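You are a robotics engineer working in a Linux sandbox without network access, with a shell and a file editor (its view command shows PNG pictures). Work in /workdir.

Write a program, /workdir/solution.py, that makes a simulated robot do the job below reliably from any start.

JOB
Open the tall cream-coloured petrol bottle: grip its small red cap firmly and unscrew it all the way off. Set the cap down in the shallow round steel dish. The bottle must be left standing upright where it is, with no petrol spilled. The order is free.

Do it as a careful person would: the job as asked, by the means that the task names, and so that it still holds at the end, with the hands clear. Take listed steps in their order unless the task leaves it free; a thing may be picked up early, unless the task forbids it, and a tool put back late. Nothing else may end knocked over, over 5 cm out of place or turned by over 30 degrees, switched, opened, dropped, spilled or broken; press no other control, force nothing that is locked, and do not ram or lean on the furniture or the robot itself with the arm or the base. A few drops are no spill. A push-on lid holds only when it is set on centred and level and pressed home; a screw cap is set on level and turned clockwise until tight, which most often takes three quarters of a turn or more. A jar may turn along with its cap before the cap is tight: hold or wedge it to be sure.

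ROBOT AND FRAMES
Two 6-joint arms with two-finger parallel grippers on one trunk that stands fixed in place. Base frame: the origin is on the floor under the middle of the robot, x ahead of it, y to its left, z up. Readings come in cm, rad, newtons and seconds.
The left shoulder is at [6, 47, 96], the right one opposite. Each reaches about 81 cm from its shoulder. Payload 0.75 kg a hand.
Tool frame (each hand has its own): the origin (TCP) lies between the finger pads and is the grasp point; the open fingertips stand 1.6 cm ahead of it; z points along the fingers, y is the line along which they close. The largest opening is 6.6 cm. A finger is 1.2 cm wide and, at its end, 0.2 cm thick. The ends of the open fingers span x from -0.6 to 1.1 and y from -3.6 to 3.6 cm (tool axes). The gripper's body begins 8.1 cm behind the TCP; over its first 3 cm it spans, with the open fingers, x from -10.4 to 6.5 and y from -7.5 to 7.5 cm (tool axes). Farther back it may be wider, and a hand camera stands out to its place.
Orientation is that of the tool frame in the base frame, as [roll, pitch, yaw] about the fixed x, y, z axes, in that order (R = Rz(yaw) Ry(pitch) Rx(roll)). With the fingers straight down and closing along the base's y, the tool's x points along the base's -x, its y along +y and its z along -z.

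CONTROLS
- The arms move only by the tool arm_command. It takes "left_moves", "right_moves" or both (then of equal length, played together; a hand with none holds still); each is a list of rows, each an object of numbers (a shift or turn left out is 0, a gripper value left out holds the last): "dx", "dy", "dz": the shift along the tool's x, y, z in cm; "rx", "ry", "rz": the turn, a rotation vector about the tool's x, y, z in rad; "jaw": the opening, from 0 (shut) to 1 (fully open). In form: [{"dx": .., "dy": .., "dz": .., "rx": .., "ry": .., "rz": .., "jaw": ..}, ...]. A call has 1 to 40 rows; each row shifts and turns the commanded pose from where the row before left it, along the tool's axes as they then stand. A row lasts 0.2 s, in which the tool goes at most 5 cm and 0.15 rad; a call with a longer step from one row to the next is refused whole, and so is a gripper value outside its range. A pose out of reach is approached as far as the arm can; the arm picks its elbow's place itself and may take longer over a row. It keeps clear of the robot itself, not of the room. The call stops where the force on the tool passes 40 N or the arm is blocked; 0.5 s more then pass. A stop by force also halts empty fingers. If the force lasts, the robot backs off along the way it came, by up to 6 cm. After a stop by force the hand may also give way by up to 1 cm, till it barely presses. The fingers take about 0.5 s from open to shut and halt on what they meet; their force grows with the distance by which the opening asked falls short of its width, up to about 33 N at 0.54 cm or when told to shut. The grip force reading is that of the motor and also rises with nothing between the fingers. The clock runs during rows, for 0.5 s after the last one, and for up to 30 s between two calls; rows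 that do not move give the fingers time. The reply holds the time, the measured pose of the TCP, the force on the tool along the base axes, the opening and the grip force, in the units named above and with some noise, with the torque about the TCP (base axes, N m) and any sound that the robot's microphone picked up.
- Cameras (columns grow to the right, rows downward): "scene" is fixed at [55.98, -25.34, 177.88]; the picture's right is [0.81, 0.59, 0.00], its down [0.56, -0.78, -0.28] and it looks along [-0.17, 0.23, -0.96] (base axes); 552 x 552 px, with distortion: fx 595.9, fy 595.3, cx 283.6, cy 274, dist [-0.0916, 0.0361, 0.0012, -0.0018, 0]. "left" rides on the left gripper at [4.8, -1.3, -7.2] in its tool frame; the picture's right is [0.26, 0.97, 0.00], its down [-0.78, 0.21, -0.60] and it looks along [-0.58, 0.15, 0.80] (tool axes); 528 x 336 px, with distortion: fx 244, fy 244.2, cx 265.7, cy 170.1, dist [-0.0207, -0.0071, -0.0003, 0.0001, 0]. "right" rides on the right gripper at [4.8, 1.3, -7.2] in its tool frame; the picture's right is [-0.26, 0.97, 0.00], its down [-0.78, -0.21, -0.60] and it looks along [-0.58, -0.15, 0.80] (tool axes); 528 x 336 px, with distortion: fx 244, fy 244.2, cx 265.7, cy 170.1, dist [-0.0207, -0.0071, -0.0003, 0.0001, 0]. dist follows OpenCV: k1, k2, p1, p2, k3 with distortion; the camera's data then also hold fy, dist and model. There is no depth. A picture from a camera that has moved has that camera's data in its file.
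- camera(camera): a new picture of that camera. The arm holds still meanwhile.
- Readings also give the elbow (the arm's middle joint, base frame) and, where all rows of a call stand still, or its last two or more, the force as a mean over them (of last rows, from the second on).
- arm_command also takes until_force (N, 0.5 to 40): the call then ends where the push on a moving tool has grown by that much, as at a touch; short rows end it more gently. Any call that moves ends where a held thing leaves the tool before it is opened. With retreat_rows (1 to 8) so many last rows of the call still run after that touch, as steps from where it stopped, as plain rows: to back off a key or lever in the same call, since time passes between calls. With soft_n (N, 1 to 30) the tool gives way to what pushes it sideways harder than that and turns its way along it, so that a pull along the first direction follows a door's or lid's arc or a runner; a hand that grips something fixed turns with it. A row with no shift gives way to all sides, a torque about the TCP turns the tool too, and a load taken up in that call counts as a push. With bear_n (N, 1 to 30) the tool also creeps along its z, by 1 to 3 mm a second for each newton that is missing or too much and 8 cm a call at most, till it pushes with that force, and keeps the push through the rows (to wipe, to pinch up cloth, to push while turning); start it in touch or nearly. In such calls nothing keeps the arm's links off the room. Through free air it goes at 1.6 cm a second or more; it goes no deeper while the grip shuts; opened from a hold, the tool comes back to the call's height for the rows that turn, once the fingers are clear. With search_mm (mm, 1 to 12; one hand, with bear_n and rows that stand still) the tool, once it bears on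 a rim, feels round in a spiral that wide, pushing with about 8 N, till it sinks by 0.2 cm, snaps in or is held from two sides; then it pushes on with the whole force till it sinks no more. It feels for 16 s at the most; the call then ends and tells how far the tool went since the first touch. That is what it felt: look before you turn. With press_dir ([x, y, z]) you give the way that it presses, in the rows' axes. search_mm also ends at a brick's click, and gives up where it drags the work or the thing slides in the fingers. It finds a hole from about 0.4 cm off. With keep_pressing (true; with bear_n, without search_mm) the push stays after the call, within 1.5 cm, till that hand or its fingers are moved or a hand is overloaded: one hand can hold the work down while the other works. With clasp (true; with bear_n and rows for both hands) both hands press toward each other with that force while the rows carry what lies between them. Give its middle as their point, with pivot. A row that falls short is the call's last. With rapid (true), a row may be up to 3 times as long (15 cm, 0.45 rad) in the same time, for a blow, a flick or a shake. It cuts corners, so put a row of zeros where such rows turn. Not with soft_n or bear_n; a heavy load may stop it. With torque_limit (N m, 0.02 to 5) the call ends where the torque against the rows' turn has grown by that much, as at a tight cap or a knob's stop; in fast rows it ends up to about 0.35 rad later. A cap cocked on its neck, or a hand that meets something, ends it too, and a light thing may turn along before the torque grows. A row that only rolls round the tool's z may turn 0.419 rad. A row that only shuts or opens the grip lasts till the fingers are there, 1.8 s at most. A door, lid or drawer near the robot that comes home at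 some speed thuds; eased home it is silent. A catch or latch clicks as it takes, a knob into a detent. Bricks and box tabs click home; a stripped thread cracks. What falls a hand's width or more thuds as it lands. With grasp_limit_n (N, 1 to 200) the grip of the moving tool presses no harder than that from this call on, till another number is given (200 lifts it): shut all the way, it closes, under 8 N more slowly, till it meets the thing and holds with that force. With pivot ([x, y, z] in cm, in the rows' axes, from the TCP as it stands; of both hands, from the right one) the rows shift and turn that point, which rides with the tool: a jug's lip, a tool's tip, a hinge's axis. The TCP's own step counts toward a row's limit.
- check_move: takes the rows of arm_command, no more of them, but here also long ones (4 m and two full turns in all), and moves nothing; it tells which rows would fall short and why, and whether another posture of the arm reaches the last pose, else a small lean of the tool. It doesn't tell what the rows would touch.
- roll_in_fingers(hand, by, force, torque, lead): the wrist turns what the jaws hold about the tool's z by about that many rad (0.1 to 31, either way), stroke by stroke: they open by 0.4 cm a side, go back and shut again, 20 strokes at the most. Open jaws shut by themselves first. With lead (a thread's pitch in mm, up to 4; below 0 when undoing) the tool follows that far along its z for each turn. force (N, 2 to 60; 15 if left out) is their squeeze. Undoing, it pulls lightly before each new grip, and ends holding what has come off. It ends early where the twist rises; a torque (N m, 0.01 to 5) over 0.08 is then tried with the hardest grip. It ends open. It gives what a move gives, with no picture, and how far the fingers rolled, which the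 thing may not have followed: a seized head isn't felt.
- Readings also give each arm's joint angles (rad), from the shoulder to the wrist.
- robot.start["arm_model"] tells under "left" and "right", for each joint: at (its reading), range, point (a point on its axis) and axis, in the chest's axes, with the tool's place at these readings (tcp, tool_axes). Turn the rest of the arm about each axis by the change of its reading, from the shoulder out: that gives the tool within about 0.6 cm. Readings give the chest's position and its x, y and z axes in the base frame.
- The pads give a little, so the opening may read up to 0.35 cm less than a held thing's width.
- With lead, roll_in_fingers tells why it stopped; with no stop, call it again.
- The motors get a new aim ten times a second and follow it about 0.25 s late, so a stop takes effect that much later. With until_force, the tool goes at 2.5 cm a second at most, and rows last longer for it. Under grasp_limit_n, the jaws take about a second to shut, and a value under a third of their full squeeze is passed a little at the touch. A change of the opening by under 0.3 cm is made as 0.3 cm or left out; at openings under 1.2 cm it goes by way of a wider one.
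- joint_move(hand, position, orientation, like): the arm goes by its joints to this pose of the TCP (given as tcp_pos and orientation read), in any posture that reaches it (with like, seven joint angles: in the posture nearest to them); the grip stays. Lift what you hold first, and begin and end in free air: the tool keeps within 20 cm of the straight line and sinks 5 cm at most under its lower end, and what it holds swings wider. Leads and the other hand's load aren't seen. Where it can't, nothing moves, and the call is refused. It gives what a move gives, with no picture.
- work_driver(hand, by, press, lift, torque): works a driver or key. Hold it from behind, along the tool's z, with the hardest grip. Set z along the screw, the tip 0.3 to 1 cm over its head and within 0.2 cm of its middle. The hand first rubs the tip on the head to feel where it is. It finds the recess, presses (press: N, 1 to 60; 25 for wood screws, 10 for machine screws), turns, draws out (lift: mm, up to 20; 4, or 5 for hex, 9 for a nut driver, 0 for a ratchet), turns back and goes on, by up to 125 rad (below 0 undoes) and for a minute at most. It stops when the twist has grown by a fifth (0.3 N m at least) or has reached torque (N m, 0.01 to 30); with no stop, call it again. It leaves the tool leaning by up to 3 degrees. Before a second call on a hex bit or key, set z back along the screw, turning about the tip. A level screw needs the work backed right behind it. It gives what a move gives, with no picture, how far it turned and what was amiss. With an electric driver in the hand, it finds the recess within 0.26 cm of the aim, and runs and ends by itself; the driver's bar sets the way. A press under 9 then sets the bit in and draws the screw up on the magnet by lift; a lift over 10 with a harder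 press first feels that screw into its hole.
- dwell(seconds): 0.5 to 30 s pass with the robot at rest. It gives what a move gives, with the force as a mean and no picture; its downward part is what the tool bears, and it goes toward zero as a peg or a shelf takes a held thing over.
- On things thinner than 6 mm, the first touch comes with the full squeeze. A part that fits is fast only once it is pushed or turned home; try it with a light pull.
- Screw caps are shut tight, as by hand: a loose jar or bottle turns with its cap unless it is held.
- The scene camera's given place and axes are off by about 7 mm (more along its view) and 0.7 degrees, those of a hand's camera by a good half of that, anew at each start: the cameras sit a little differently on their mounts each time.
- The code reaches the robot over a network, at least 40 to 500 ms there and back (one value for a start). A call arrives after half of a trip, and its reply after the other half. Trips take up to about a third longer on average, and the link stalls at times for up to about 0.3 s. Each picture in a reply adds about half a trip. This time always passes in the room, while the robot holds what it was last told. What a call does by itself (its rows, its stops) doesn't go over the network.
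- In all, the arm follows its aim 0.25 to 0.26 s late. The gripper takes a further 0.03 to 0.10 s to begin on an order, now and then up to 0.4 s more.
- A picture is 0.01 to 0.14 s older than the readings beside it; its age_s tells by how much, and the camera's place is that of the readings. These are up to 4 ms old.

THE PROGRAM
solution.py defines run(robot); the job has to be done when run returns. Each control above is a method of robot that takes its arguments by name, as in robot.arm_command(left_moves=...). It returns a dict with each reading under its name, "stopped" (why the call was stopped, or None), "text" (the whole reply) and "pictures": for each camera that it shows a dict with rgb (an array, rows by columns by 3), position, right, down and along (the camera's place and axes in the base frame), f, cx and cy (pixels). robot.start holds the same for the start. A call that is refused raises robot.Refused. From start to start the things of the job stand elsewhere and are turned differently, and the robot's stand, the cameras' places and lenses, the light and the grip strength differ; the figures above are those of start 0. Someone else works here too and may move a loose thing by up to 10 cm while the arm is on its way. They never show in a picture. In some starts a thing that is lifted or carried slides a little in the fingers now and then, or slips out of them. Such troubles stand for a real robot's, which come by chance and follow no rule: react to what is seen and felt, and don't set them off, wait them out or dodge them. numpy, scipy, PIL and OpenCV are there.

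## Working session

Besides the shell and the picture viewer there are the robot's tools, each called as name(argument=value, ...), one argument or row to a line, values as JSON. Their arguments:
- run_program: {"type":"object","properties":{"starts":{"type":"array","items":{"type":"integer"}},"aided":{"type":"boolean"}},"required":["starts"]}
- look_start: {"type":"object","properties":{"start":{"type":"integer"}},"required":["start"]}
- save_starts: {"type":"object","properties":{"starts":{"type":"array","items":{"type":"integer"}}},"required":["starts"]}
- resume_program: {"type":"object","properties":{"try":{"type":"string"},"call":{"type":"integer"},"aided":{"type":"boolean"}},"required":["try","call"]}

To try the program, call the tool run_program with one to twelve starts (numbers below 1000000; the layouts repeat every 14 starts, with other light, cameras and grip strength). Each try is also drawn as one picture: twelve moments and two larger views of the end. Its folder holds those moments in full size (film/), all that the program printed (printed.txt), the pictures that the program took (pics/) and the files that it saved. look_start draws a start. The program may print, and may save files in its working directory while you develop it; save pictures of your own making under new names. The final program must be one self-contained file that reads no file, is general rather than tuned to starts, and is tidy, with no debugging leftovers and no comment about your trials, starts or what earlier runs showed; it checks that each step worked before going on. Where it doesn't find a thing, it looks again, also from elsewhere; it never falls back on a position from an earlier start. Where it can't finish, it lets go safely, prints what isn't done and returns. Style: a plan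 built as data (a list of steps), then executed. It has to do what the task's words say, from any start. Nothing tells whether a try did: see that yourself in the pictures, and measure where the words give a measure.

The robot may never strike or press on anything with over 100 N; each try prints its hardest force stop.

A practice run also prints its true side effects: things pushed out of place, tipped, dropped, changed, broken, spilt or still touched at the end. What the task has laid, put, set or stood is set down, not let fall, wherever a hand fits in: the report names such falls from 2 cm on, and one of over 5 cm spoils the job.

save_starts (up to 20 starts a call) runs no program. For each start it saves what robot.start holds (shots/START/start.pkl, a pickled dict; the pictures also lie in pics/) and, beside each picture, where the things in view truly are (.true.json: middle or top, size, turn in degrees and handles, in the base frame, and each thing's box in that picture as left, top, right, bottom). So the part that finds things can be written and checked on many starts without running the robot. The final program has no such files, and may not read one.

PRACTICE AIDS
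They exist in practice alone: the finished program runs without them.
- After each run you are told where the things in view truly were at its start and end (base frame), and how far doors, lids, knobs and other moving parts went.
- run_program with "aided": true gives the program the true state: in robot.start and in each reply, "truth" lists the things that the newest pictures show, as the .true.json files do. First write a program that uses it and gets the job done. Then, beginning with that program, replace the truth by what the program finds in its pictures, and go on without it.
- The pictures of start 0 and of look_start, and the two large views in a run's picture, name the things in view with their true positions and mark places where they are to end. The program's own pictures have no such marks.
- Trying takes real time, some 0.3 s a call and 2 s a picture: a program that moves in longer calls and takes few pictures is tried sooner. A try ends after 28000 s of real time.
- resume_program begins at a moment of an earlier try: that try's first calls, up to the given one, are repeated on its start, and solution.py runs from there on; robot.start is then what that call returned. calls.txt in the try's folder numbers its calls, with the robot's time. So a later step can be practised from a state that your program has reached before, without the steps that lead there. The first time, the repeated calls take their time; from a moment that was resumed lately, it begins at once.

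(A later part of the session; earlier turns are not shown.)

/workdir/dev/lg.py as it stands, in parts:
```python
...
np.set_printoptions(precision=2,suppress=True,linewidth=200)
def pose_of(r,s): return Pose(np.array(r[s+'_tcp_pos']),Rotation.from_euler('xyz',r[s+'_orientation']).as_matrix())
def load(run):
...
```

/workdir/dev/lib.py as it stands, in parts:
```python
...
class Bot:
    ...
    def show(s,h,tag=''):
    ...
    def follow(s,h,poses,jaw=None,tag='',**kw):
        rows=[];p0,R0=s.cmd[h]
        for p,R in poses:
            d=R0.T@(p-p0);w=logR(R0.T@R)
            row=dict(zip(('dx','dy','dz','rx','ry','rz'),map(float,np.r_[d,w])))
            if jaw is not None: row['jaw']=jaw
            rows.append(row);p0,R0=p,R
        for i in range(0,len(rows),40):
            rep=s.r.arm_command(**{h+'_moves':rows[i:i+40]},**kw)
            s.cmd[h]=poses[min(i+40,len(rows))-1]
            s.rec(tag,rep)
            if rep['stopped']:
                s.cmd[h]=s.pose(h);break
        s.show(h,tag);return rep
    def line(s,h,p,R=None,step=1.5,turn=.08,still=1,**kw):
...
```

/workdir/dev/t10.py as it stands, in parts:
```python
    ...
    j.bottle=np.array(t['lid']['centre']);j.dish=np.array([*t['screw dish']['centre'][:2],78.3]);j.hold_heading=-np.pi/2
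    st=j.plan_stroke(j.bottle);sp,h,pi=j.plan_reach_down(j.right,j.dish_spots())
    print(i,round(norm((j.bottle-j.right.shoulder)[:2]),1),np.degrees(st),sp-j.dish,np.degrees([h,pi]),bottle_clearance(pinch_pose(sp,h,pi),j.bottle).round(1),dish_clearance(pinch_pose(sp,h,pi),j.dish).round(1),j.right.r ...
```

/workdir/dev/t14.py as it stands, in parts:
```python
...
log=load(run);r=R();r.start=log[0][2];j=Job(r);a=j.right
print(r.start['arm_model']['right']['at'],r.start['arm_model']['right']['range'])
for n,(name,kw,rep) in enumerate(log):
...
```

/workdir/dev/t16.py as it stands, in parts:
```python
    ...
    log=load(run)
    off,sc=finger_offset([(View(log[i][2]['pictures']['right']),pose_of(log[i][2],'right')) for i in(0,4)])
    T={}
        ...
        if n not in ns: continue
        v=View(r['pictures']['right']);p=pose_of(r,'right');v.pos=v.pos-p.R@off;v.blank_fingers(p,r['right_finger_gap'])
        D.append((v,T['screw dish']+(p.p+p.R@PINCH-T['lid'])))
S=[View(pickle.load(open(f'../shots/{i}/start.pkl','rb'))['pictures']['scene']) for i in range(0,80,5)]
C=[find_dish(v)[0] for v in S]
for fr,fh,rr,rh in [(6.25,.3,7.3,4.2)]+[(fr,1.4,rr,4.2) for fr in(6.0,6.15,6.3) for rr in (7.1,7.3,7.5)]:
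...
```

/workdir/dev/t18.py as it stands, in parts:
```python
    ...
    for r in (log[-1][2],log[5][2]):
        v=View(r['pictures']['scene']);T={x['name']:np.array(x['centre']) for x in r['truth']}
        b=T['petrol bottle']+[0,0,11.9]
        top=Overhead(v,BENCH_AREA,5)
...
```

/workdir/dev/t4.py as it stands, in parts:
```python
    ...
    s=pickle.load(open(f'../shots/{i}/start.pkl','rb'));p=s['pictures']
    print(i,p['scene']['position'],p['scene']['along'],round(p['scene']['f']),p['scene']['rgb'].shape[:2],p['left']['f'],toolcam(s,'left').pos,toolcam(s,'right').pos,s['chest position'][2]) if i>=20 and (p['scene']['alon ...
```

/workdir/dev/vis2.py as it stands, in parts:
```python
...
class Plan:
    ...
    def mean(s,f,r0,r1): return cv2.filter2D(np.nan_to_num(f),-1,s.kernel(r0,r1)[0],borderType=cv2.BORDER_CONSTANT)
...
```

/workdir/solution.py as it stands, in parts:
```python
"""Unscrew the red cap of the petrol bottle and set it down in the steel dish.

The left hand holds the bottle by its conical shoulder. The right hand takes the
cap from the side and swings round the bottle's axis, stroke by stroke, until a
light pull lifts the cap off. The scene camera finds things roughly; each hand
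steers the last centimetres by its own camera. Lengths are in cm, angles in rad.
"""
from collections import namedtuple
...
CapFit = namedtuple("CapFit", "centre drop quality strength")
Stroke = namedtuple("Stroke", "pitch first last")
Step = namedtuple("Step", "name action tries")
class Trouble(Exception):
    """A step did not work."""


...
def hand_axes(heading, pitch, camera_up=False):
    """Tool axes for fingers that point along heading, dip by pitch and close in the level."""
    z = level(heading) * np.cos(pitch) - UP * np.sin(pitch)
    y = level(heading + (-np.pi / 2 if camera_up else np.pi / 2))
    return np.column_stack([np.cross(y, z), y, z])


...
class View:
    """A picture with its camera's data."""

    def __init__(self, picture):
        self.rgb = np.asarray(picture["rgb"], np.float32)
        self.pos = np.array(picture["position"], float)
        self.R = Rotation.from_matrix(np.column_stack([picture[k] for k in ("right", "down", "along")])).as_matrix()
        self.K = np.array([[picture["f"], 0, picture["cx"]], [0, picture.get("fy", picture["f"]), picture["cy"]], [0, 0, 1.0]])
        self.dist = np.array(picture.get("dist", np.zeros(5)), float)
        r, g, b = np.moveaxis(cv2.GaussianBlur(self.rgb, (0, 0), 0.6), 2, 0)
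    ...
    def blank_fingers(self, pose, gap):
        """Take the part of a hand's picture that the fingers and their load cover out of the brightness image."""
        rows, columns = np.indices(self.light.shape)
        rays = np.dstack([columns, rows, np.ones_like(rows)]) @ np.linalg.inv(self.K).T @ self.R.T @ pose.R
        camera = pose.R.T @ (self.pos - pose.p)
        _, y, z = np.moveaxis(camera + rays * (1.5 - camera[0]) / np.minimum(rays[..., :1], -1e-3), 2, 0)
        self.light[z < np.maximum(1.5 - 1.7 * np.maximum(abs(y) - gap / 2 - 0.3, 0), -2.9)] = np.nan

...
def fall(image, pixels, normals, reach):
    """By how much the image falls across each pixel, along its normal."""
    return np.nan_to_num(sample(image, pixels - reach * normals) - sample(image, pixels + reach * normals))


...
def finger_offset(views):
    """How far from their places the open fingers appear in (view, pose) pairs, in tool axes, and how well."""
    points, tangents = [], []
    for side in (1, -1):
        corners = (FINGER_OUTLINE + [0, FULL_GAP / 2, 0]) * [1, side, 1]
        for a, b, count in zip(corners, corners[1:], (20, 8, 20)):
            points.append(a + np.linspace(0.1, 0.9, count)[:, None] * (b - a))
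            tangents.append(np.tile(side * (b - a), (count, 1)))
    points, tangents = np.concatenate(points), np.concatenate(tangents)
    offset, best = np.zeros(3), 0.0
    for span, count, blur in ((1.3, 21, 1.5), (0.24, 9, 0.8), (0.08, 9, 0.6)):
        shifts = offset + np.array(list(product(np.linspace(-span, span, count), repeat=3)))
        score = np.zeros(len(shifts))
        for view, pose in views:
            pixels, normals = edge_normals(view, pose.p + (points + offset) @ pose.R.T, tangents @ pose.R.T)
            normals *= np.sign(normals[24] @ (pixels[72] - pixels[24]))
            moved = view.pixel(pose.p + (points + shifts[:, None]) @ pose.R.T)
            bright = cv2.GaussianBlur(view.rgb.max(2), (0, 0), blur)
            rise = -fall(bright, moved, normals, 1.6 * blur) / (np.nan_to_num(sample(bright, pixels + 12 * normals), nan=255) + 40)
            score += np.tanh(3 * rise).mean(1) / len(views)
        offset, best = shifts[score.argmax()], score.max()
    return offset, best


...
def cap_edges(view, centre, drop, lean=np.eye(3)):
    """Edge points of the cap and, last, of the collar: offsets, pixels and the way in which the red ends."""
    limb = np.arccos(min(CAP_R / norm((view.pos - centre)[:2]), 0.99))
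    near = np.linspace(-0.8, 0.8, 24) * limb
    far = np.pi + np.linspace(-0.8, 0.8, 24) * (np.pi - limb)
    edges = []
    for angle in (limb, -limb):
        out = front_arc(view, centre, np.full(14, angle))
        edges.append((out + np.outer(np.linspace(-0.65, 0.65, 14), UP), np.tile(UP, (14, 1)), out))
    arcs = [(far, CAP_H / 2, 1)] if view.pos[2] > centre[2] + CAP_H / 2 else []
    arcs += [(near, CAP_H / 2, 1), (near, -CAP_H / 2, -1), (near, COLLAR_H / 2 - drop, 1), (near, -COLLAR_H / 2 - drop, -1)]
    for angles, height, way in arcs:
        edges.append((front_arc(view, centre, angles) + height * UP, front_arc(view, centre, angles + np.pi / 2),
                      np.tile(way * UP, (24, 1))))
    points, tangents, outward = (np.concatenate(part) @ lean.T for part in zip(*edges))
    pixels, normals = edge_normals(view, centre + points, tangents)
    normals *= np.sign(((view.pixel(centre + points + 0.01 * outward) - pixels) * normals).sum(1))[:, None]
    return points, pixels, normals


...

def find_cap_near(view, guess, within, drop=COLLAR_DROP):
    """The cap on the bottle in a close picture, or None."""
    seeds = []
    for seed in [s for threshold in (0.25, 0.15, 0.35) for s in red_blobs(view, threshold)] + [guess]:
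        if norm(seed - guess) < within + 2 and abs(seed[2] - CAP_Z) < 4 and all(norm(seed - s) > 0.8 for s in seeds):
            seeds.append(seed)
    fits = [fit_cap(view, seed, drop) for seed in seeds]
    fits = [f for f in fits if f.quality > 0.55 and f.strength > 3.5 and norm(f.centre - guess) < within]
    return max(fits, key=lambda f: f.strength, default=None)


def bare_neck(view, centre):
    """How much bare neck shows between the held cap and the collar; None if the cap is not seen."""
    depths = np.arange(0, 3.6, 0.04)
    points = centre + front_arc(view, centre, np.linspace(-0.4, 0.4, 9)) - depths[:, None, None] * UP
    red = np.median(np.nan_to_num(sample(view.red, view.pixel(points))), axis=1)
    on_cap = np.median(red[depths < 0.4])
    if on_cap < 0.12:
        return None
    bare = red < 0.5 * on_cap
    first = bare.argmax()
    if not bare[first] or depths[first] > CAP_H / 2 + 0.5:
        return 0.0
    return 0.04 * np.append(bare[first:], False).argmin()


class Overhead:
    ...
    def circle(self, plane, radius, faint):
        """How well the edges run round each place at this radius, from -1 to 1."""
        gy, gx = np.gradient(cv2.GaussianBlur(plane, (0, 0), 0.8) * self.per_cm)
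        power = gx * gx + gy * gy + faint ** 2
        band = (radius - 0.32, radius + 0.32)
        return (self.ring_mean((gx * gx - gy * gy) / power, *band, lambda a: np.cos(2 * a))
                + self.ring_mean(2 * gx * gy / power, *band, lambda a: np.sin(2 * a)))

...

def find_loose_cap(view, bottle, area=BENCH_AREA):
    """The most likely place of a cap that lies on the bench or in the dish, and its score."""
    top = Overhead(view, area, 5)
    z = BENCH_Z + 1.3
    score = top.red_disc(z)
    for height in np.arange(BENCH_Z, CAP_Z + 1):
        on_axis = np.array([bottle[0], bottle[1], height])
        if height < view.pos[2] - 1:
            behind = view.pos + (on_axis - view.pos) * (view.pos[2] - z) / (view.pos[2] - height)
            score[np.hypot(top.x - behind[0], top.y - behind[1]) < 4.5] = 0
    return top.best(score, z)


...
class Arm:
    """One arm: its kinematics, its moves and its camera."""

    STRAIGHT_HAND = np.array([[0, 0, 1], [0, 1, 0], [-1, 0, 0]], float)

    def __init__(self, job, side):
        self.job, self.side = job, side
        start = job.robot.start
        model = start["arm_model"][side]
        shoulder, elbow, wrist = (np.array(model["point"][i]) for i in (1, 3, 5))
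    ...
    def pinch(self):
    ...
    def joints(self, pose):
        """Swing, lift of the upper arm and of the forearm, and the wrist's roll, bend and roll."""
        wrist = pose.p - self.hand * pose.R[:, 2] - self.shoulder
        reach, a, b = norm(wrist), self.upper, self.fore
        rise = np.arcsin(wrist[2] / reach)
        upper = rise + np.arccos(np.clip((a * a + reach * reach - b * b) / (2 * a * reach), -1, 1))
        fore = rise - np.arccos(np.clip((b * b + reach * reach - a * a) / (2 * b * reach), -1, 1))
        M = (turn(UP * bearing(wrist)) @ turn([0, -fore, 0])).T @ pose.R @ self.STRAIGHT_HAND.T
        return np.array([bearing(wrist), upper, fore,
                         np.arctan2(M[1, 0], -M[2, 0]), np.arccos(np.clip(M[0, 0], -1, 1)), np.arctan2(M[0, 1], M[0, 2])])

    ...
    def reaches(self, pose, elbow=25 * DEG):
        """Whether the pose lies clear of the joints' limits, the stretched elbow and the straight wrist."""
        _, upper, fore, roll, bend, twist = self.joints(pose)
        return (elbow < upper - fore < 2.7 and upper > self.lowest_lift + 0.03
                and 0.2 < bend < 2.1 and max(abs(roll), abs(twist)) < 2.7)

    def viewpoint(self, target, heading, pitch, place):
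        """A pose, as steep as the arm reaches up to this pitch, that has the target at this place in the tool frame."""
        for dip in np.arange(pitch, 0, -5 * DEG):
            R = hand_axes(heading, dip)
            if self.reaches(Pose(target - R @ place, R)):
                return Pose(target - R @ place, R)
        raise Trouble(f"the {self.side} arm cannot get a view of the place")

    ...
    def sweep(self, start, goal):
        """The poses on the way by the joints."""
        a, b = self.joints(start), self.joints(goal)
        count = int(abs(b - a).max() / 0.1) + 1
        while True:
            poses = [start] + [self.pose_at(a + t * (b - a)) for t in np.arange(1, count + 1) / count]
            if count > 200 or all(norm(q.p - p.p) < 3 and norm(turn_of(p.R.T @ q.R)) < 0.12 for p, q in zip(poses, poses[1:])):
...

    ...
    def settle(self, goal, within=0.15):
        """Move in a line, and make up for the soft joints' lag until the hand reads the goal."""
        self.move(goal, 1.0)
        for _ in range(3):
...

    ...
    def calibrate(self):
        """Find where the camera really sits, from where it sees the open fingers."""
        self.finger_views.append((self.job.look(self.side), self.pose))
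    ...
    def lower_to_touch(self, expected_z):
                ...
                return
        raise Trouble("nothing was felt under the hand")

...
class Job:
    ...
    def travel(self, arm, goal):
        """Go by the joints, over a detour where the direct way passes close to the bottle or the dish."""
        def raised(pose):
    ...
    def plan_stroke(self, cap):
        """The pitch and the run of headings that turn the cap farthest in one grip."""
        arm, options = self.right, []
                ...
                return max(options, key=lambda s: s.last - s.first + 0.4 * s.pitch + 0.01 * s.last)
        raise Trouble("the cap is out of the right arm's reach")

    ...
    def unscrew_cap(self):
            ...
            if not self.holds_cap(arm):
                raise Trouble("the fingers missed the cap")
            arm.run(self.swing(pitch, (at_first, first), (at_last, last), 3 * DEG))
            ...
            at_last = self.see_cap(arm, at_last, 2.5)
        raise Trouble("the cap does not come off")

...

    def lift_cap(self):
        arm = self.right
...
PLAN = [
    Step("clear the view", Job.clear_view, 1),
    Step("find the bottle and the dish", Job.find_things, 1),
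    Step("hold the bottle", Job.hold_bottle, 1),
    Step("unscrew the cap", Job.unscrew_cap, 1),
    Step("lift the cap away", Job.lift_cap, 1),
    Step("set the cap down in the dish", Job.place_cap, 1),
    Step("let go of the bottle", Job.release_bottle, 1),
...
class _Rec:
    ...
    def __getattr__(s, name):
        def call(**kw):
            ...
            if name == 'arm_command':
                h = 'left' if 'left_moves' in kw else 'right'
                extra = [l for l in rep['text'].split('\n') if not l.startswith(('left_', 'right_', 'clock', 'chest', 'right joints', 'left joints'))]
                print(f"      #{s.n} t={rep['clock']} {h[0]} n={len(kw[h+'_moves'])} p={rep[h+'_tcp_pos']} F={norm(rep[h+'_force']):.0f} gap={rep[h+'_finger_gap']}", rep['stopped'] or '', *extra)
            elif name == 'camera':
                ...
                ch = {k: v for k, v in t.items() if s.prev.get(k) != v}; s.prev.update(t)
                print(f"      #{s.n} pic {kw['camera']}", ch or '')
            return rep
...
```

```bash
cd /workdir/dev && cat > main.py <<'E'
"""Unscrew the red cap of the petrol bottle and set it down in the steel dish.

The left hand holds the bottle by its conical shoulder. The right hand takes the
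cap from the side and swings round the bottle's axis, stroke by stroke, until a
light pull lifts the cap off. The scene camera finds things roughly; each hand
steers the last centimetres by its own camera. Lengths are in cm, angles in rad.
"""
from collections import namedtuple
from dataclasses import dataclass
from itertools import product

import cv2
import numpy as np
from numpy.linalg import norm
from scipy import ndimage
from scipy.spatial.transform import Rotation

UP = np.array([0.0, 0.0, 1.0])
DEG = np.pi / 180

# The things of the job.
BENCH_Z = 78.0
BENCH_AREA = ((26, -65), (72, 55))
CAP_Z = BENCH_Z + 24.3
CAP_R, CAP_H = 1.7, 1.6
COLLAR_H = 0.22
COLLAR_DROP = 1.2               # from the middle of the tight cap to the red collar under it
MOUTH_R = 1.35
BOTTLE_PROFILE = ((BENCH_Z + 16.5, BENCH_Z + 22.5), (4.1, 1.7))     # heights, radii
DISH_FLOOR_R, DISH_FLOOR_H = 6.25, 1.4
DISH_RIM_R, DISH_RIM_H = 7.3, 4.2

# The hands. Points and boxes are in the tool frame.
FULL_GAP = 6.6
RELEASE_GAP = 5.4
PINCH = np.array([0.4, 0.0, 0.2])       # where a held cap sits
FINGER_OUTLINE = np.array([[1.73, 1.83, -2.5], [1.06, -0.11, 1.3], [0.07, -0.12, 1.3], [-1.63, 0.33, -3.5]])
HAND_BOXES = (((0, 1.1), (-3.1, 3.1), (-1, 1.3)), ((-1, 1.6), (-4.2, 4.2), (-3, -2)), ((-2, 2.5), (-5.5, 5.5), (-6, -4)),
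              ((-3, 6.5), (-6, 6), (-8, -6)), ((-10.4, 6.5), (-7.5, 7.5), (-11, -8)),
              ((-15, 0), (-3.5, 3.5), (-16, -9)), ((-5, 5), (-5, 5), (-24, -11)))
HAND_POINTS = np.array([p for box in HAND_BOXES for p in product(*(np.linspace(*span, 5) for span in box))])
FOREARM_R = 5.0

# The work.
HOLD_BELOW_CAP = 4.1
HOLD_PITCH = -8 * DEG
HOLD_APPROACH = ((13, 7), (10, 4), (6.5, 2.4), (3, 1.6), (0, 1.2))  # how far back and above, look by look
RUN_UP = 3.0                    # a run this long leaves every joint's friction acting the same way each time
FIRST_PULL_AFTER = 190 * DEG
PULL = 1.9
CLEAR_OF_NECK = 2.6
ROUNDS = 7

ON_BOTTLE, IN_HAND, LOOSE, IN_DISH = ANYWHERE = ("on the bottle", "in the hand", "loose", "in the dish")

Pose = namedtuple("Pose", "p R")
Found = namedtuple("Found", "place score")
CapFit = namedtuple("CapFit", "centre drop lean strength quality")
LyingCap = namedtuple("LyingCap", "centre axis misfit")
Stroke = namedtuple("Stroke", "pitch first last")
Reach = namedtuple("Reach", "spot heading pitch")
Step = namedtuple("Step", "name when action")


@dataclass
class Grip:
    """A way to take the cap: where the hand sees it, and where the soft arm must aim to get there."""
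    heading: float
    pitch: float
    seen: np.ndarray
    aim: np.ndarray


class Trouble(Exception):
    """A step did not work."""


# ---------------------------------------------------------------- geometry

def unit(v):
    return v / norm(v, axis=-1, keepdims=True)


def level(heading):
    return np.array([np.cos(heading), np.sin(heading), 0.0])


def bearing(v):
    return np.arctan2(v[1], v[0])


def apart(a, b):
    """The level distance between points."""
    return norm((a - b)[..., :2], axis=-1)


def turn(vector):
    return Rotation.from_rotvec(vector).as_matrix()


def turn_of(R):
    return Rotation.from_matrix(R).as_rotvec()


def hand_axes(heading, pitch, camera_up=False):
    """Tool axes for fingers that point along heading, dip by pitch and close in the level."""
    z = level(heading) * np.cos(pitch) - UP * np.sin(pitch)
    y = level(heading + (-np.pi / 2 if camera_up else np.pi / 2))
    return np.column_stack([np.cross(y, z), y, z])


def pinch_pose(point, heading, pitch):
    R = hand_axes(heading, pitch)
    return Pose(point - R @ PINCH, R)


def shifted(pose, by):
    return Pose(pose.p + by, pose.R)


def backed(pose, by):
    return shifted(pose, -by * pose.R[:, 2])


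def between(start, goal, step, turn_step=4 * DEG, pivot=np.zeros(3)):
    """The poses after start on the way to goal; the pivot, a point of the tool, goes in a line."""
    a, b = start.p + start.R @ pivot, goal.p + goal.R @ pivot
    swing = turn_of(goal.R @ start.R.T)
    count = int(max(norm(b - a) / step, norm(swing) / turn_step)) + 1
    axes = [(t, turn(t * swing) @ start.R) for t in np.arange(1, count + 1) / count]
    return [Pose(a + t * (b - a) - R @ pivot, R) for t, R in axes]


def bottle_clearance(points, bottle):
    beside = apart(points, bottle) - np.interp(points[:, 2], *BOTTLE_PROFILE)
    return np.maximum(beside, points[:, 2] - CAP_Z - CAP_H / 2).min()


def dish_clearance(points, dish):
    beside = abs(apart(points, dish) - (DISH_FLOOR_R + DISH_RIM_R) / 2) - (DISH_RIM_R - DISH_FLOOR_R) / 2
    return np.maximum(beside, points[:, 2] - BENCH_Z - DISH_RIM_H).min()


# ---------------------------------------------------------------- pictures

class View:
    """A picture with its camera's data."""

    def __init__(self, picture):
        self.rgb = np.asarray(picture["rgb"], np.float32)
        self.pos = np.array(picture["position"], float)
        self.R = Rotation.from_matrix(np.column_stack([picture[k] for k in ("right", "down", "along")])).as_matrix()
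        self.K = np.array([[picture["f"], 0, picture["cx"]], [0, picture.get("fy", picture["f"]), picture["cy"]], [0, 0, 1.0]])
        self.dist = np.array(picture.get("dist", np.zeros(5)), float)
        r, g, b = np.moveaxis(cv2.GaussianBlur(self.rgb, (0, 0), 0.6), 2, 0)
        self.red_excess = np.maximum(r - g - 1.2 * np.maximum(g - b, 0), 0)
        self.red = self.red_excess / (r + g + b + 40)
        self.light = np.log(self.rgb.mean(2) + 15)

    def pixel(self, points):
        c = (points - self.pos) @ self.R
        x, y = (c[..., i] / np.maximum(c[..., 2], 1e-3) for i in (0, 1))
        k1, k2, p1, p2, k3 = self.dist
        r2 = np.minimum(x * x + y * y, 3)
        g = 1 + r2 * (k1 + r2 * (k2 + r2 * k3))
        u = x * g + 2 * p1 * x * y + p2 * (r2 + 2 * x * x)
        v = y * g + p1 * (r2 + 2 * y * y) + 2 * p2 * x * y
        return np.stack([u * self.K[0, 0] + self.K[0, 2], v * self.K[1, 1] + self.K[1, 2]], -1)

    def rays(self, pixels):
        flat = cv2.undistortPoints(np.array(pixels, float).reshape(-1, 1, 2), self.K, self.dist)[:, 0]
        return unit(np.column_stack([flat, np.ones(len(flat))]) @ self.R.T)

    def blank_fingers(self, pose, gap):
        """Take the part of a hand's picture that the fingers and their load cover out of the brightness image."""
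        rows, columns = np.indices(self.light.shape)
        rays = np.dstack([columns, rows, np.ones_like(rows)]) @ np.linalg.inv(self.K).T @ self.R.T @ pose.R
        camera = pose.R.T @ (self.pos - pose.p)
        _, y, z = np.moveaxis(camera + rays * (1.5 - camera[0]) / np.minimum(rays[..., :1], -1e-3), 2, 0)
        self.light[z < np.maximum(1.5 - 1.7 * np.maximum(abs(y) - gap / 2 - 0.3, 0), -2.9)] = np.nan

    def cream(self):
        r, g, b = np.moveaxis(cv2.GaussianBlur(self.rgb, (0, 0), 1) + 8, 2, 0)
        return ramp(r / g, 1.25, 1.17) * ramp(g / b, 0.98, 1.04) * ramp(g, 45, 70)

    def red_outlines(self):
        """The outlines of the red patches, for several degrees of redness."""
        for threshold in (0.25, 0.15, 0.08):
            mask = cv2.morphologyEx((self.red > threshold).astype(np.uint8), cv2.MORPH_OPEN, np.ones((5, 5), np.uint8))
            for outline in cv2.findContours(mask, cv2.RETR_EXTERNAL, cv2.CHAIN_APPROX_NONE)[0]:
                if cv2.contourArea(outline) > 60:
                    yield outline


def ramp(value, zero, one):
    return np.clip((value - zero) / (one - zero), 0, 1)


def sample(image, pixels):
    return ndimage.map_coordinates(image, [pixels[..., 1], pixels[..., 0]], order=1, cval=np.nan)


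def fall(image, pixels, normals, reach):
    """By how much the image falls across each pixel, along its normal."""
    return np.nan_to_num(sample(image, pixels - reach * normals) - sample(image, pixels + reach * normals))


def edge_normals(view, points, tangents):
    pixels = view.pixel(points)
    along = unit(view.pixel(points + 0.01 * tangents) - pixels)
    return pixels, np.column_stack([along[:, 1], -along[:, 0]])


def finger_offset(views):
    """How far from their places the open fingers appear in (view, pose) pairs, in tool axes, and how well."""
    points, tangents = [], []
    for side in (1, -1):
        corners = (FINGER_OUTLINE + [0, FULL_GAP / 2, 0]) * [1, side, 1]
        for a, b, count in zip(corners, corners[1:], (20, 8, 20)):
            points.append(a + np.linspace(0.1, 0.9, count)[:, None] * (b - a))
            tangents.append(np.tile(side * (b - a), (count, 1)))
    points, tangents = np.concatenate(points), np.concatenate(tangents)
    offset, best = np.zeros(3), 0.0
    for span, count, blur in ((1.3, 21, 1.5), (0.24, 9, 0.8), (0.08, 9, 0.6)):
        shifts = offset + np.array(list(product(np.linspace(-span, span, count), repeat=3)))
        score = np.zeros(len(shifts))
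        for view, pose in views:
            pixels, normals = edge_normals(view, pose.p + (points + offset) @ pose.R.T, tangents @ pose.R.T)
            normals *= np.sign(normals[24] @ (pixels[72] - pixels[24]))
            moved = view.pixel(pose.p + (points + shifts[:, None]) @ pose.R.T)
            bright = cv2.GaussianBlur(view.rgb.max(2), (0, 0), blur)
            behind = np.nan_to_num(sample(bright, pixels + 12 * normals), nan=255)
            score += np.tanh(-3 * fall(bright, moved, normals, 1.6 * blur) / (behind + 40)).mean(1) / len(views)
        offset, best = shifts[score.argmax()], score.max()
    return Found(offset, best)


# The cap, seen from close by

def front_arc(eye, angles):
    """Points round the cap's upright axis, at angles from the side that faces the eye."""
    facing = bearing(eye) + np.asarray(angles)
    return CAP_R * np.column_stack([np.cos(facing), np.sin(facing), np.zeros(len(facing))])


def cap_edges(view, centre, drop, lean):
    """Edge points of the cap and, last, of the collar: offsets, pixels and the way in which the red ends."""
    R = turn(lean)
    eye = R.T @ (view.pos - centre)
    limb = np.arccos(min(CAP_R / norm(eye[:2]), 0.99))
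    near = np.linspace(-0.8, 0.8, 24) * limb
    far = np.pi + np.linspace(-0.8, 0.8, 24) * (np.pi - limb)
    edges = []
    for angle in (limb, -limb):
        out = front_arc(eye, np.full(14, angle))
        edges.append((out + np.outer(np.linspace(-0.65, 0.65, 14), UP), np.tile(UP, (14, 1)), out))
    arcs = [(far, CAP_H / 2, 1)] if eye[2] > CAP_H / 2 + 0.05 * norm(eye) else []
    arcs += [(near, CAP_H / 2, 1), (near, -CAP_H / 2, -1), (near, COLLAR_H / 2 - drop, 1), (near, -COLLAR_H / 2 - drop, -1)]
    for angles, height, way in arcs:
        edges.append((front_arc(eye, angles) + height * UP, front_arc(eye, angles + np.pi / 2), np.tile(way * UP, (24, 1))))
    points, tangents, outward = (np.concatenate(part) @ R.T for part in zip(*edges))
    pixels, normals = edge_normals(view, centre + points, tangents)
    normals *= np.sign(((view.pixel(centre + points + 0.01 * outward) - pixels) * normals).sum(1))[:, None]
    return points, pixels, normals


def match_cap(view, guess, scales, drops, leans, span):
    """The outline, of those that differ so from the guess and lie up to span pixels off it, with the strongest edges."""
    rows, columns = view.red.shape
    down, across = np.gradient(cv2.GaussianBlur(view.red, (0, 0), 1.0))
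    shifts = np.array(list(product(range(-span, span + 1), repeat=2)))[:, None]
    fits = []
    for scale, drop, lean in product(scales, drops, leans):
        centre = view.pos + (guess - view.pos) * scale
        _, pixels, normals = cap_edges(view, centre, drop, lean)
        u, v = np.moveaxis(np.round(pixels).astype(int) + shifts, 2, 0)
        inside = (u >= 0) & (u < columns) & (v >= 0) & (v < rows)
        slope = across[v * inside, u * inside] * normals[:, 0] + down[v * inside, u * inside] * normals[:, 1]
        score = -(slope.clip(-0.05, 0.05) * inside).sum(1)
        ray = view.rays(view.pixel(centre) + shifts[score.argmax(), 0])[0]
        fits.append(CapFit(view.pos + ray * norm(centre - view.pos), drop, lean, score.max(), 0.0))
    return max(fits, key=lambda fit: fit.strength - 3 * norm(fit.lean) ** 2)


def fit_cap(view, rough):
    """Refine a rough match of cap and collar. They may seem to lean, as the hand's turn is read only roughly."""
    sight = unit(rough.centre - view.pos)
    across = unit(np.cross(sight, UP))
    leans = [(roll * sight + tip * across) * DEG for roll, tip in product((-4, 0, 4), range(-12, 13, 4))]
    centre, drop, lean, strength, _ = match_cap(
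        view, rough.centre, np.exp(np.linspace(-0.075, 0.075, 7)), (rough.drop - 0.05, rough.drop + 0.05), leans, 6)
    for width in (2.4, 2.0, 1.6, 1.6):
        points, pixels, normals = cap_edges(view, centre, drop, lean)
        steps = np.arange(-width, width + 0.01, 0.2)
        falls = fall(view.red_excess, pixels[:, None] + steps[:, None] * normals[:, None], normals[:, None], 0.8)
        miss = steps[(falls * (1 - 0.3 * (steps / width) ** 2)).argmax(1)]
        contrast = fall(view.red, pixels + miss[:, None] * normals, normals, 1.5)
        on_collar = (np.arange(len(points)) >= len(points) - 48)[:, None]
        J = np.column_stack([((view.pixel(centre + points + 0.01 * way) - pixels) * normals).sum(1) / 0.01
                             for way in (*np.eye(3), -UP * on_collar, np.cross(sight, points), np.cross(across, points))])
        change = np.zeros(6)
        for _ in range(6):
            weight = ramp(contrast, 0, 0.1) / (1 + ((miss - J @ change) / 0.6) ** 2)
            change = np.linalg.solve(J.T @ (weight[:, None] * J) + np.diag([1, 1, 1, 10, 300, 300]), J.T @ (weight * miss))
        centre, drop, lean = centre + change[:3], drop + change[3], lean + change[4] * sight + change[5] * across
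    return CapFit(centre, drop, lean, strength, np.mean((abs(miss - J @ change) < 1) & (contrast > 0.03)))


def find_cap_near(view, guess, within, drop=COLLAR_DROP):
    """The cap on the bottle in a close picture, or None."""
    seeds = []
    for seed in [guess] + [fit_lying_cap(view, outline, [UP]).centre for outline in view.red_outlines()]:
        if norm(seed - guess) < within + 3 and abs(seed[2] - CAP_Z) < 7 and all(norm(seed - s) > 0.8 for s in seeds):
            seeds.append(seed)
    matches = [match_cap(view, seed, np.exp(np.linspace(-0.25, 0.25, 15)), (drop, drop + 0.15), [np.zeros(3)],
                         int(min(25, 0.8 * view.K[0, 0] / norm(seed - view.pos)))) for seed in seeds]
    for rough in sorted(matches, key=lambda fit: -fit.strength)[:3]:
        fit = fit_cap(view, rough)
        if fit.quality > 0.5 and fit.strength > 2.2 and norm(fit.centre - guess) < within:
            return fit
    return None


def bare_neck(view, centre):
    """How much bare neck shows between the held cap and the collar."""
    depths = np.arange(0, 3.6, 0.04)
    points = centre + front_arc(view.pos - centre, np.linspace(-0.4, 0.4, 9)) - depths[:, None, None] * UP
    red = np.median(np.nan_to_num(sample(view.red, view.pixel(points))), axis=1)
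    bare = red < 0.4 * np.median(red[depths < 0.4])
    first = bare.argmax()
    if not bare[first] or depths[first] > CAP_H / 2 + 0.8:
        return 0.0
    return 0.04 * np.append(bare[first:], False).argmin()


def fit_lying_cap(view, outline, axes):
    """Where a cap is, with its axis one of these, that is as wide in all directions as this outline."""
    rays = view.rays(outline)
    sight = unit(rays.mean(0))
    ways = turn(np.outer(np.arange(12) * np.pi / 12, sight)) @ unit(np.cross(sight, view.R[:, 1]))
    spread = rays / (rays @ sight)[:, None] @ ways.T
    widths = np.ptp(spread, axis=0) + 1 / view.K[0, 0]
    middle = sight + (spread.max(0) + spread.min(0)) @ ways / len(ways)
    fits = []
    for axis in axes:
        true_widths = 2 * CAP_R * np.sqrt(1.0001 - (ways @ axis) ** 2) + CAP_H * abs(ways @ axis)
        distance = true_widths @ widths / (widths @ widths)
        fits.append(LyingCap(view.pos + distance * middle, axis, np.std(true_widths - distance * widths)))
    return min(fits, key=lambda fit: fit.misfit)


def find_lying_cap(view, guess, within):
    """A cap that lies flat or on its side in a close picture, or None."""
    axes = [UP] + [level(angle) for angle in np.arange(0, 180, 10) * DEG]
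    fits = [fit_lying_cap(view, outline, axes) for outline in view.red_outlines()]
    fits = [fit for fit in fits if fit.misfit < 0.2 and apart(fit.centre, guess) < within and abs(fit.centre[2] - guess[2]) < 4]
    return min(fits, key=lambda fit: fit.misfit + 0.02 * norm(fit.centre - view.pos), default=None)


# The bench, seen from above

class Overhead:
    """A picture redrawn as seen from straight above, in level planes."""

    PER_CM, MARGIN = 4, 8

    def __init__(self, view, area):
        self.view = view
        self.x, self.y = np.meshgrid(*(np.arange(low - self.MARGIN, high + self.MARGIN, 1 / self.PER_CM)
                                       for low, high in zip(*area)))
        self.inside = (self.x >= area[0][0]) & (self.x <= area[1][0]) & (self.y >= area[0][1]) & (self.y <= area[1][1])

    def plane(self, image, z):
        pixels = self.view.pixel(np.dstack([self.x, self.y, np.full(self.x.shape, z)])).astype(np.float32)
        return cv2.remap(image, pixels[..., 0], pixels[..., 1], cv2.INTER_LINEAR, borderValue=np.nan)

    def ring_mean(self, plane, inner, outer, weight=np.ones_like):
        reach = np.arange(-int(outer * self.PER_CM), int(outer * self.PER_CM) + 1) / self.PER_CM
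        x, y = np.meshgrid(reach, reach)
        ring = (np.hypot(x, y) >= inner) & (np.hypot(x, y) <= outer)
        kernel = (ring * weight(np.arctan2(y, x)) / ring.sum()).astype(np.float32)
        return cv2.filter2D(np.nan_to_num(plane).astype(np.float32), -1, kernel, borderType=cv2.BORDER_CONSTANT)

    def circle(self, plane, radius, faint):
        """How well the edges run round each place at this radius, from -1 to 1."""
        gy, gx = np.gradient(cv2.GaussianBlur(plane, (0, 0), 0.8) * self.PER_CM)
        power = gx * gx + gy * gy + faint ** 2
        band = (radius - 0.32, radius + 0.32)
        return (self.ring_mean((gx * gx - gy * gy) / power, *band, lambda a: np.cos(2 * a))
                + self.ring_mean(2 * gx * gy / power, *band, lambda a: np.sin(2 * a)))

    def tinted(self, z):
        return ramp(self.plane(self.view.red, z), 0.01, 0.07)

    def red_disc(self, z):
        tinted = self.tinted(z)
        return ((self.ring_mean(tinted, 0, 1.2) + 2 * self.ring_mean(tinted, 1.2, 1.8)) / 3
                * (1 - self.ring_mean(tinted, 2.5, 3.3)) * self.circle(self.plane(self.view.red, z), CAP_R, 0.05).clip(0))

    def cream_shoulder(self):
        return self.ring_mean(self.plane(self.view.cream(), CAP_Z - 8), 2.5, 3.7)

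    def best(self, score, z):
        i = np.unravel_index((score * self.inside).argmax(), score.shape)
        return Found(np.array([self.x[i], self.y[i], z]), float(score[i] * self.inside[i]))


def around(point, reach):
    return point[:2] - reach, point[:2] + reach


def find_capped_bottle(view):
    """The most likely place of a red cap over a cream shoulder."""
    top = Overhead(view, BENCH_AREA)
    return top.best(top.red_disc(CAP_Z + 0.3) * (0.3 + top.cream_shoulder()), CAP_Z)


def find_open_bottle(view):
    """The most likely place of a dark round mouth over a red collar and a cream shoulder."""
    top = Overhead(view, BENCH_AREA)
    lip = top.plane(view.light, CAP_Z + 0.5)
    darker = top.ring_mean(top.plane(view.light, CAP_Z - 8), 2.5, 3.7) - top.ring_mean(lip, 0, 0.9)
    mouth = ramp(darker, 0.1, 0.5) * top.circle(lip, MOUTH_R, 0.3).clip(0) * (1 - top.ring_mean(top.tinted(CAP_Z + 0.5), 0, 0.9))
    collar = ramp(top.ring_mean(top.tinted(CAP_Z - COLLAR_DROP), 1.4, 2.1), 0.02, 0.15)
    return top.best(mouth * collar * top.cream_shoulder(), CAP_Z)


def find_dish(view, area=BENCH_AREA, rises=(0,)):
    """The most likely place of the dish's floor, by the circles of floor and rim."""
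    top, found = Overhead(view, area), []
    for rise in rises:
        floor = top.plane(view.light, BENCH_Z + DISH_FLOOR_H + rise)
        rim = top.plane(view.light, BENCH_Z + DISH_RIM_H + rise)
        seen = (top.ring_mean(np.isfinite(floor), DISH_FLOOR_R - 0.3, DISH_FLOOR_R + 0.3)
                + top.ring_mean(np.isfinite(rim), DISH_RIM_R - 0.3, DISH_RIM_R + 0.3))
        circles = (top.circle(floor, DISH_FLOOR_R, 0.15) + top.circle(rim, DISH_RIM_R, 0.15)) / np.sqrt(2 * np.maximum(seen, 1))
        bright = top.ring_mean(ramp(floor, 3.9, 4.4) - 1, 0, DISH_FLOOR_R) * 0.5 + 1
        found.append(top.best(circles * bright, BENCH_Z + DISH_FLOOR_H))
    return max(found, key=lambda entry: entry.score)


def find_loose_cap(view, bottle):
    """The most likely place of a cap that lies on the bench or in the dish, leaving out what the bottle covers."""
    top = Overhead(view, BENCH_AREA)
    z = BENCH_Z + 1.8
    score = top.red_disc(z)
    for height in np.arange(BENCH_Z + 4, min(CAP_Z + 1, view.pos[2] - 1)):
        on_axis = np.array([bottle[0], bottle[1], height])
        behind = view.pos + (on_axis - view.pos) * (view.pos[2] - z) / (view.pos[2] - height)
        score[np.hypot(top.x - behind[0], top.y - behind[1]) < 3.5] = 0
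    return top.best(score, z)


# ---------------------------------------------------------------- arms

class Arm:
    """One arm: its kinematics, its moves and its camera."""

    STRAIGHT_HAND = np.array([[0, 0, 1], [0, 1, 0], [-1, 0, 0]], float)

    def __init__(self, robot, side):
        self.robot, self.side = robot, side
        model = robot.start["arm_model"][side]
        shoulder, elbow, wrist = (np.array(model["point"][i]) for i in (1, 3, 5))
        self.shoulder = shoulder + robot.start["chest position"]
        self.upper, self.fore, self.hand = norm(elbow - shoulder), norm(wrist - elbow), norm(model["tcp"] - wrist)
        self.lowest_lift = np.arcsin((elbow - shoulder)[2] / self.upper) + model["at"][1] - model["range"][1][1]
        self.rest = Pose(self.shoulder + [24, 0, 20], hand_axes(0, np.pi / 2))
        self.read(robot.start)
        self.aim = self.pose
        self.first_view = (View(robot.start["pictures"][side]), self.pose)
        self.camera_offset = None
        self.carrying = False

    def read(self, reply):
        self.pose = Pose(np.array(reply[self.side + "_tcp_pos"], float),
                         Rotation.from_euler("xyz", reply[self.side + "_orientation"]).as_matrix())
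        self.pinch = self.pose.p + self.pose.R @ PINCH
        self.gap = reply[self.side + "_finger_gap"]

    # Kinematics

    def heading_to(self, point):
        return bearing(point - self.shoulder)

    def joints(self, pose):
        """Swing, lift of the upper arm and of the forearm, and the wrist's roll, bend and roll."""
        wrist = pose.p - self.hand * pose.R[:, 2] - self.shoulder
        reach, a, b = norm(wrist), self.upper, self.fore
        rise = np.arcsin(wrist[2] / reach)
        upper = rise + np.arccos(np.clip((a * a + reach * reach - b * b) / (2 * a * reach), -1, 1))
        fore = rise - np.arccos(np.clip((b * b + reach * reach - a * a) / (2 * b * reach), -1, 1))
        M = (turn(UP * bearing(wrist)) @ turn([0, -fore, 0])).T @ pose.R @ self.STRAIGHT_HAND.T
        return np.array([bearing(wrist), upper, fore,
                         np.arctan2(M[1, 0], -M[2, 0]), np.arccos(np.clip(M[0, 0], -1, 1)), np.arctan2(M[0, 1], M[0, 2])])

    def pose_at(self, joints):
        swing, upper, fore, roll, bend, twist = joints
        wrist = (self.shoulder + level(swing) * (self.upper * np.cos(upper) + self.fore * np.cos(fore))
                 + UP * (self.upper * np.sin(upper) + self.fore * np.sin(fore)))
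        R = (Rotation.from_euler("ZY", [swing, -fore]) * Rotation.from_euler("XYX", [roll, bend, twist])).as_matrix()
        return Pose(wrist + self.hand * R[:, 0], R @ self.STRAIGHT_HAND)

    def reaches(self, pose, elbow=25 * DEG):
        """Whether the pose lies clear of the joints' limits, the stretched elbow and the straight wrist."""
        _, upper, fore, roll, bend, twist = self.joints(pose)
        return (elbow < upper - fore < 2.7 and upper > self.lowest_lift + 0.03
                and 0.2 < bend < 2.1 and max(abs(roll), abs(twist)) < 2.7)

    def body(self, pose):
        """Points on the hand and on the underside of the forearm."""
        swing, _, fore = self.joints(pose)[:3]
        along = level(swing) * np.cos(fore) + UP * np.sin(fore)
        axis = pose.p - self.hand * pose.R[:, 2] - np.outer(np.linspace(0, self.fore, 10), along)
        sides = FOREARM_R * (np.outer([-1, 0, 1], level(swing + np.pi / 2)) - UP)
        return np.concatenate([pose.p + HAND_POINTS @ pose.R.T, (axis[:, None] + sides).reshape(-1, 3)])

    def sweep(self, start, goal):
        """The poses on the way by the joints."""
        a, b = self.joints(start), self.joints(goal)
        count = int(abs(b - a).max() / 0.08) + 1
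        return [self.pose_at(a + t * (b - a)) for t in np.arange(1, count) / count] + [goal]

    def viewpoint(self, target, heading, pitch, place):
        """A pose, as steep as the arm reaches up to this pitch, that has the target at this place in the tool frame."""
        for dip in np.arange(pitch, 0, -5 * DEG):
            R = hand_axes(heading, dip)
            if self.reaches(Pose(target - R @ place, R)):
                return Pose(target - R @ place, R)
        raise Trouble(f"the {self.side} hand cannot get a view of the place")

    # Moves

    def follow(self, poses, gap=None):
        """Command these poses, about one a row. Returns why the arm stopped, or None."""
        poses = [pose for a, b in zip([self.aim] + poses, poses) for pose in between(a, b, 3.5, 0.13)]
        stopped = None
        while poses and not stopped:
            rows = []
            for pose in poses[:40]:
                change = np.concatenate([self.aim.R.T @ (pose.p - self.aim.p), turn_of(self.aim.R.T @ pose.R)])
                rows.append(dict(zip(("dx", "dy", "dz", "rx", "ry", "rz"), map(float, change))))
                if gap is not None:
                    rows[-1]["jaw"] = float(gap / FULL_GAP)
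                self.aim = pose
            reply = self.robot.arm_command(**{self.side + "_moves": rows})
            self.read(reply)
            stopped, poses = reply["stopped"], poses[40:]
        if stopped:
            self.aim = self.pose
        if self.carrying and not self.holds_cap():
            self.carrying = False
            raise Trouble("the cap slipped out of the fingers")
        return stopped

    def run(self, poses):
        """Go through the poses. At long reach the joints' friction alone can trip the force limit, so carry on after a stop."""
        for _ in range(3):
            stopped = self.follow(poses + poses[-1:])
            if not stopped:
                return
            off = [norm(pose.p - self.aim.p) + self.hand * norm(turn_of(pose.R @ self.aim.R.T)) for pose in poses]
            nearest = int(np.argmin(off))
            if nearest == len(poses) - 1 and off[-1] < 1.5:
                return
            poses = between(self.aim, poses[nearest], 0.5) + poses[nearest + 1:]
        raise Trouble(f"the {self.side} arm is held up ({stopped})")

    def move(self, goal, step=1.5):
        self.run(between(self.aim, goal, step))

    def settle(self, goal, within=0.15):
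        """Move in a line, and make up for the soft joints' lag until the hand reads the goal."""
        self.move(goal, 1.0)
        for _ in range(3):
            miss = goal.p - self.pose.p
            if norm(miss) < within or norm(self.aim.p + miss - goal.p) > 2:
                break
            self.move(shifted(self.aim, miss))

    def close_in(self, grip, see):
        """Bring the cap between the pads. Each correction takes a new run-up, since sticking joints ignore small steps."""
        for _ in range(5):
            goal = pinch_pose(grip.aim, grip.heading, grip.pitch)
            out, ready = backed(self.aim, RUN_UP), backed(goal, RUN_UP)
            self.run(between(self.aim, out, 1.1) + between(out, ready, 1.1, 5 * DEG, PINCH + [0, 0, RUN_UP])
                     + between(ready, goal, 0.7))
            grip.seen = see(self, grip.seen, 2.5)
            miss = grip.seen - self.pinch
            grip.aim = grip.aim + miss
            if (abs(self.pose.R.T @ miss) < [0.28, 0.3, 0.4]).all():
                return
            if norm(grip.aim - grip.seen) > 4:
                break
        raise Trouble(f"the {self.side} hand does not get to the cap")

    def new_grip(self, seen, heading, pitch):
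        return Grip(heading, pitch, seen, seen + self.aim.p - self.pose.p)

    def lower_to_touch(self, expected_z):
        """Go down until the hand no longer follows."""
        self.move(shifted(self.aim, UP * min(-0.6, expected_z + 2.5 - self.pose.p[2])), 0.7)
        free_lag = self.pose.p[2] - self.aim.p[2]
        while self.aim.p[2] + free_lag > expected_z - 4.5:
            if self.follow([shifted(self.aim, -0.35 * UP)] * 2):
                return
            lag = self.pose.p[2] - self.aim.p[2]
            free_lag = min(free_lag, lag)
            if lag > free_lag + 0.65:
                return
        raise Trouble("nothing was felt under the hand")

    # Fingers and camera

    def set_gap(self, gap):
        for _ in range(3):
            if not self.follow([self.aim] * 3, gap):
                break
        if self.gap < gap - 0.6:
            raise Trouble(f"the {self.side} fingers do not open")

    def holds_cap(self):
        return 1.0 < self.gap < 4.0

    def take_cap(self):
        self.set_gap(0)
        if not self.holds_cap():
            raise Trouble("the fingers missed the cap")

    def raw_look(self):
        return View(self.robot.camera(camera=self.side)["pictures"][self.side])

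    def look(self):
        view = self.raw_look()
        view.pos = view.pos - self.pose.R @ self.camera_offset
        view.blank_fingers(self.pose, self.gap)
        return view

    def calibrate(self):
        """Find where the camera really sits, from where it sees the open fingers."""
        offset, score = finger_offset([self.first_view, (self.raw_look(), self.pose)])
        self.camera_offset = offset if score > 0.25 else np.zeros(3)


# ---------------------------------------------------------------- the job

class Job:
    def __init__(self, robot):
        self.robot = robot
        self.left, self.right = Arm(robot, "left"), Arm(robot, "right")
        self.bottle = self.dish = None          # where they were last seen
        self.lying_at = None                    # where the cap lies; None while it is on the bottle or in a hand
        self.taken_off = self.set_down = False
        self.bottle_stands = False
        self.hold_heading = None
        self.drop = COLLAR_DROP
        self.turned = 0.0
        self.views = []

    @property
    def carrier(self):
        return next((arm for arm in (self.right, self.left) if arm.carrying), None)

    @property
    def cap_is(self):
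        if self.carrier:
            return IN_HAND
        if not self.taken_off:
            return ON_BOTTLE
        return IN_DISH if self.set_down and self.lies_in_dish() else LOOSE

    def lies_in_dish(self):
        return self.lying_at is not None and apart(self.lying_at, self.dish) < DISH_FLOOR_R

    # Getting about

    def clearance(self, arm, pose):
        points = arm.body(pose)
        room = [points[:, 2].min() - BENCH_Z]
        if self.bottle is not None:
            room.append(bottle_clearance(points, self.bottle))
        if self.dish is not None:
            room.append(dish_clearance(points, self.dish) + 1)
        return min(room)

    def travel(self, arm, goal):
        """Go by the joints, over a detour where the direct way passes close to the bottle or the dish."""
        def raised(pose):
            return shifted(pose, UP * max(0, CAP_Z + 9 - pose.p[2]))

        def drawn_in(pose):
            return shifted(pose, 8 * unit((arm.shoulder - pose.p) * [1, 1, 0]) + 4 * UP)

        start, ways = arm.aim, []
        enough = min(5, self.clearance(arm, start), self.clearance(arm, goal)) - 0.3
        for vias in ([], [drawn_in(start)], [drawn_in(goal)], [raised(start)], [raised(goal)], [drawn_in(start), drawn_in(goal)],
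                     [raised(drawn_in(start)), raised(drawn_in(goal))], [arm.rest], [drawn_in(start), arm.rest, drawn_in(goal)]):
            if all(arm.reaches(via, 15 * DEG) for via in vias):
                stops = [start] + vias + [goal]
                poses = [pose for a, b in zip(stops, stops[1:]) for pose in arm.sweep(a, b)]
                ways.append((min(enough, *(self.clearance(arm, pose) for pose in poses)), poses))
                if ways[-1][0] >= enough:
                    break
        arm.run(max(ways, key=lambda way: way[0])[1])

    def draw_back(self):
        """Let go of all but a lifted cap, and bring both hands to rest beside the work."""
        for arm in (self.right, self.left):
            if not arm.carrying and arm.gap < FULL_GAP - 0.1 and arm.pose.p[2] > BENCH_Z + 10:
                arm.set_gap(FULL_GAP)
            if arm.pose.p[2] < CAP_Z + 6:
                arm.move(shifted(arm.aim, 2.5 * UP), 0.5)
                arm.move(shifted(backed(arm.aim, 10), 3 * UP), 1.2)
            if norm(arm.aim.p - arm.rest.p) > 0.1:
                self.travel(arm, arm.rest)
            if arm.camera_offset is None:
                arm.calibrate()

    # Finding things

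    def look_from_above(self):
        """Pictures of the bench from both hands."""
        for arm in (self.right, self.left):
            for aside, pitch in ((0.5, 90), (0.5, 70), (0.1, 60), (0.1, 85)):
                place = np.array([34, aside * arm.shoulder[1], CAP_Z + 14])
                self.travel(arm, Pose(place, hand_axes(0, pitch * DEG)))
                yield arm.look()
            self.travel(arm, arm.rest)

    def search(self, find, sure, least):
        """Look in the scene picture and, if that leaves doubt, from the hands as well. Returns a place or None."""
        found = find(self.views[0])
        if found.score < sure:
            if len(self.views) == 1:
                self.views += self.look_from_above()
            found = max(map(find, self.views), key=lambda entry: entry.score)
        return found.place if found.score > least else None

    def survey(self):
        self.views = [View(self.robot.camera(camera="scene")["pictures"]["scene"])]
        dish = self.search(find_dish, 0.35, 0.22)
        if dish is None:
            raise Trouble("the dish is not found")
        self.dish = dish
        if self.taken_off and not self.carrier and find_open_bottle(self.views[0]).score < 0.2:
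            back_on = find_capped_bottle(self.views[0])
            self.taken_off = back_on.score < 0.15 or apart(back_on.place, self.bottle) > 5
        bottle = self.search(find_open_bottle, 0.25, 0.15) if self.taken_off else self.search(find_capped_bottle, 0.3, 0.15)
        self.bottle_stands = bottle is not None
        if self.bottle_stands:
            self.bottle = bottle
        elif not self.taken_off:
            raise Trouble("the bottle is not found")
        if self.taken_off and not self.carrier:
            self.lying_at = self.search(lambda view: find_loose_cap(view, self.bottle), 0.35, 0.12)
            if self.lying_at is None:
                raise Trouble("the cap is not found")

    def see_cap(self, arm, guess, within):
        for _ in range(2):
            fit = find_cap_near(arm.look(), guess, within, self.drop)
            if fit:
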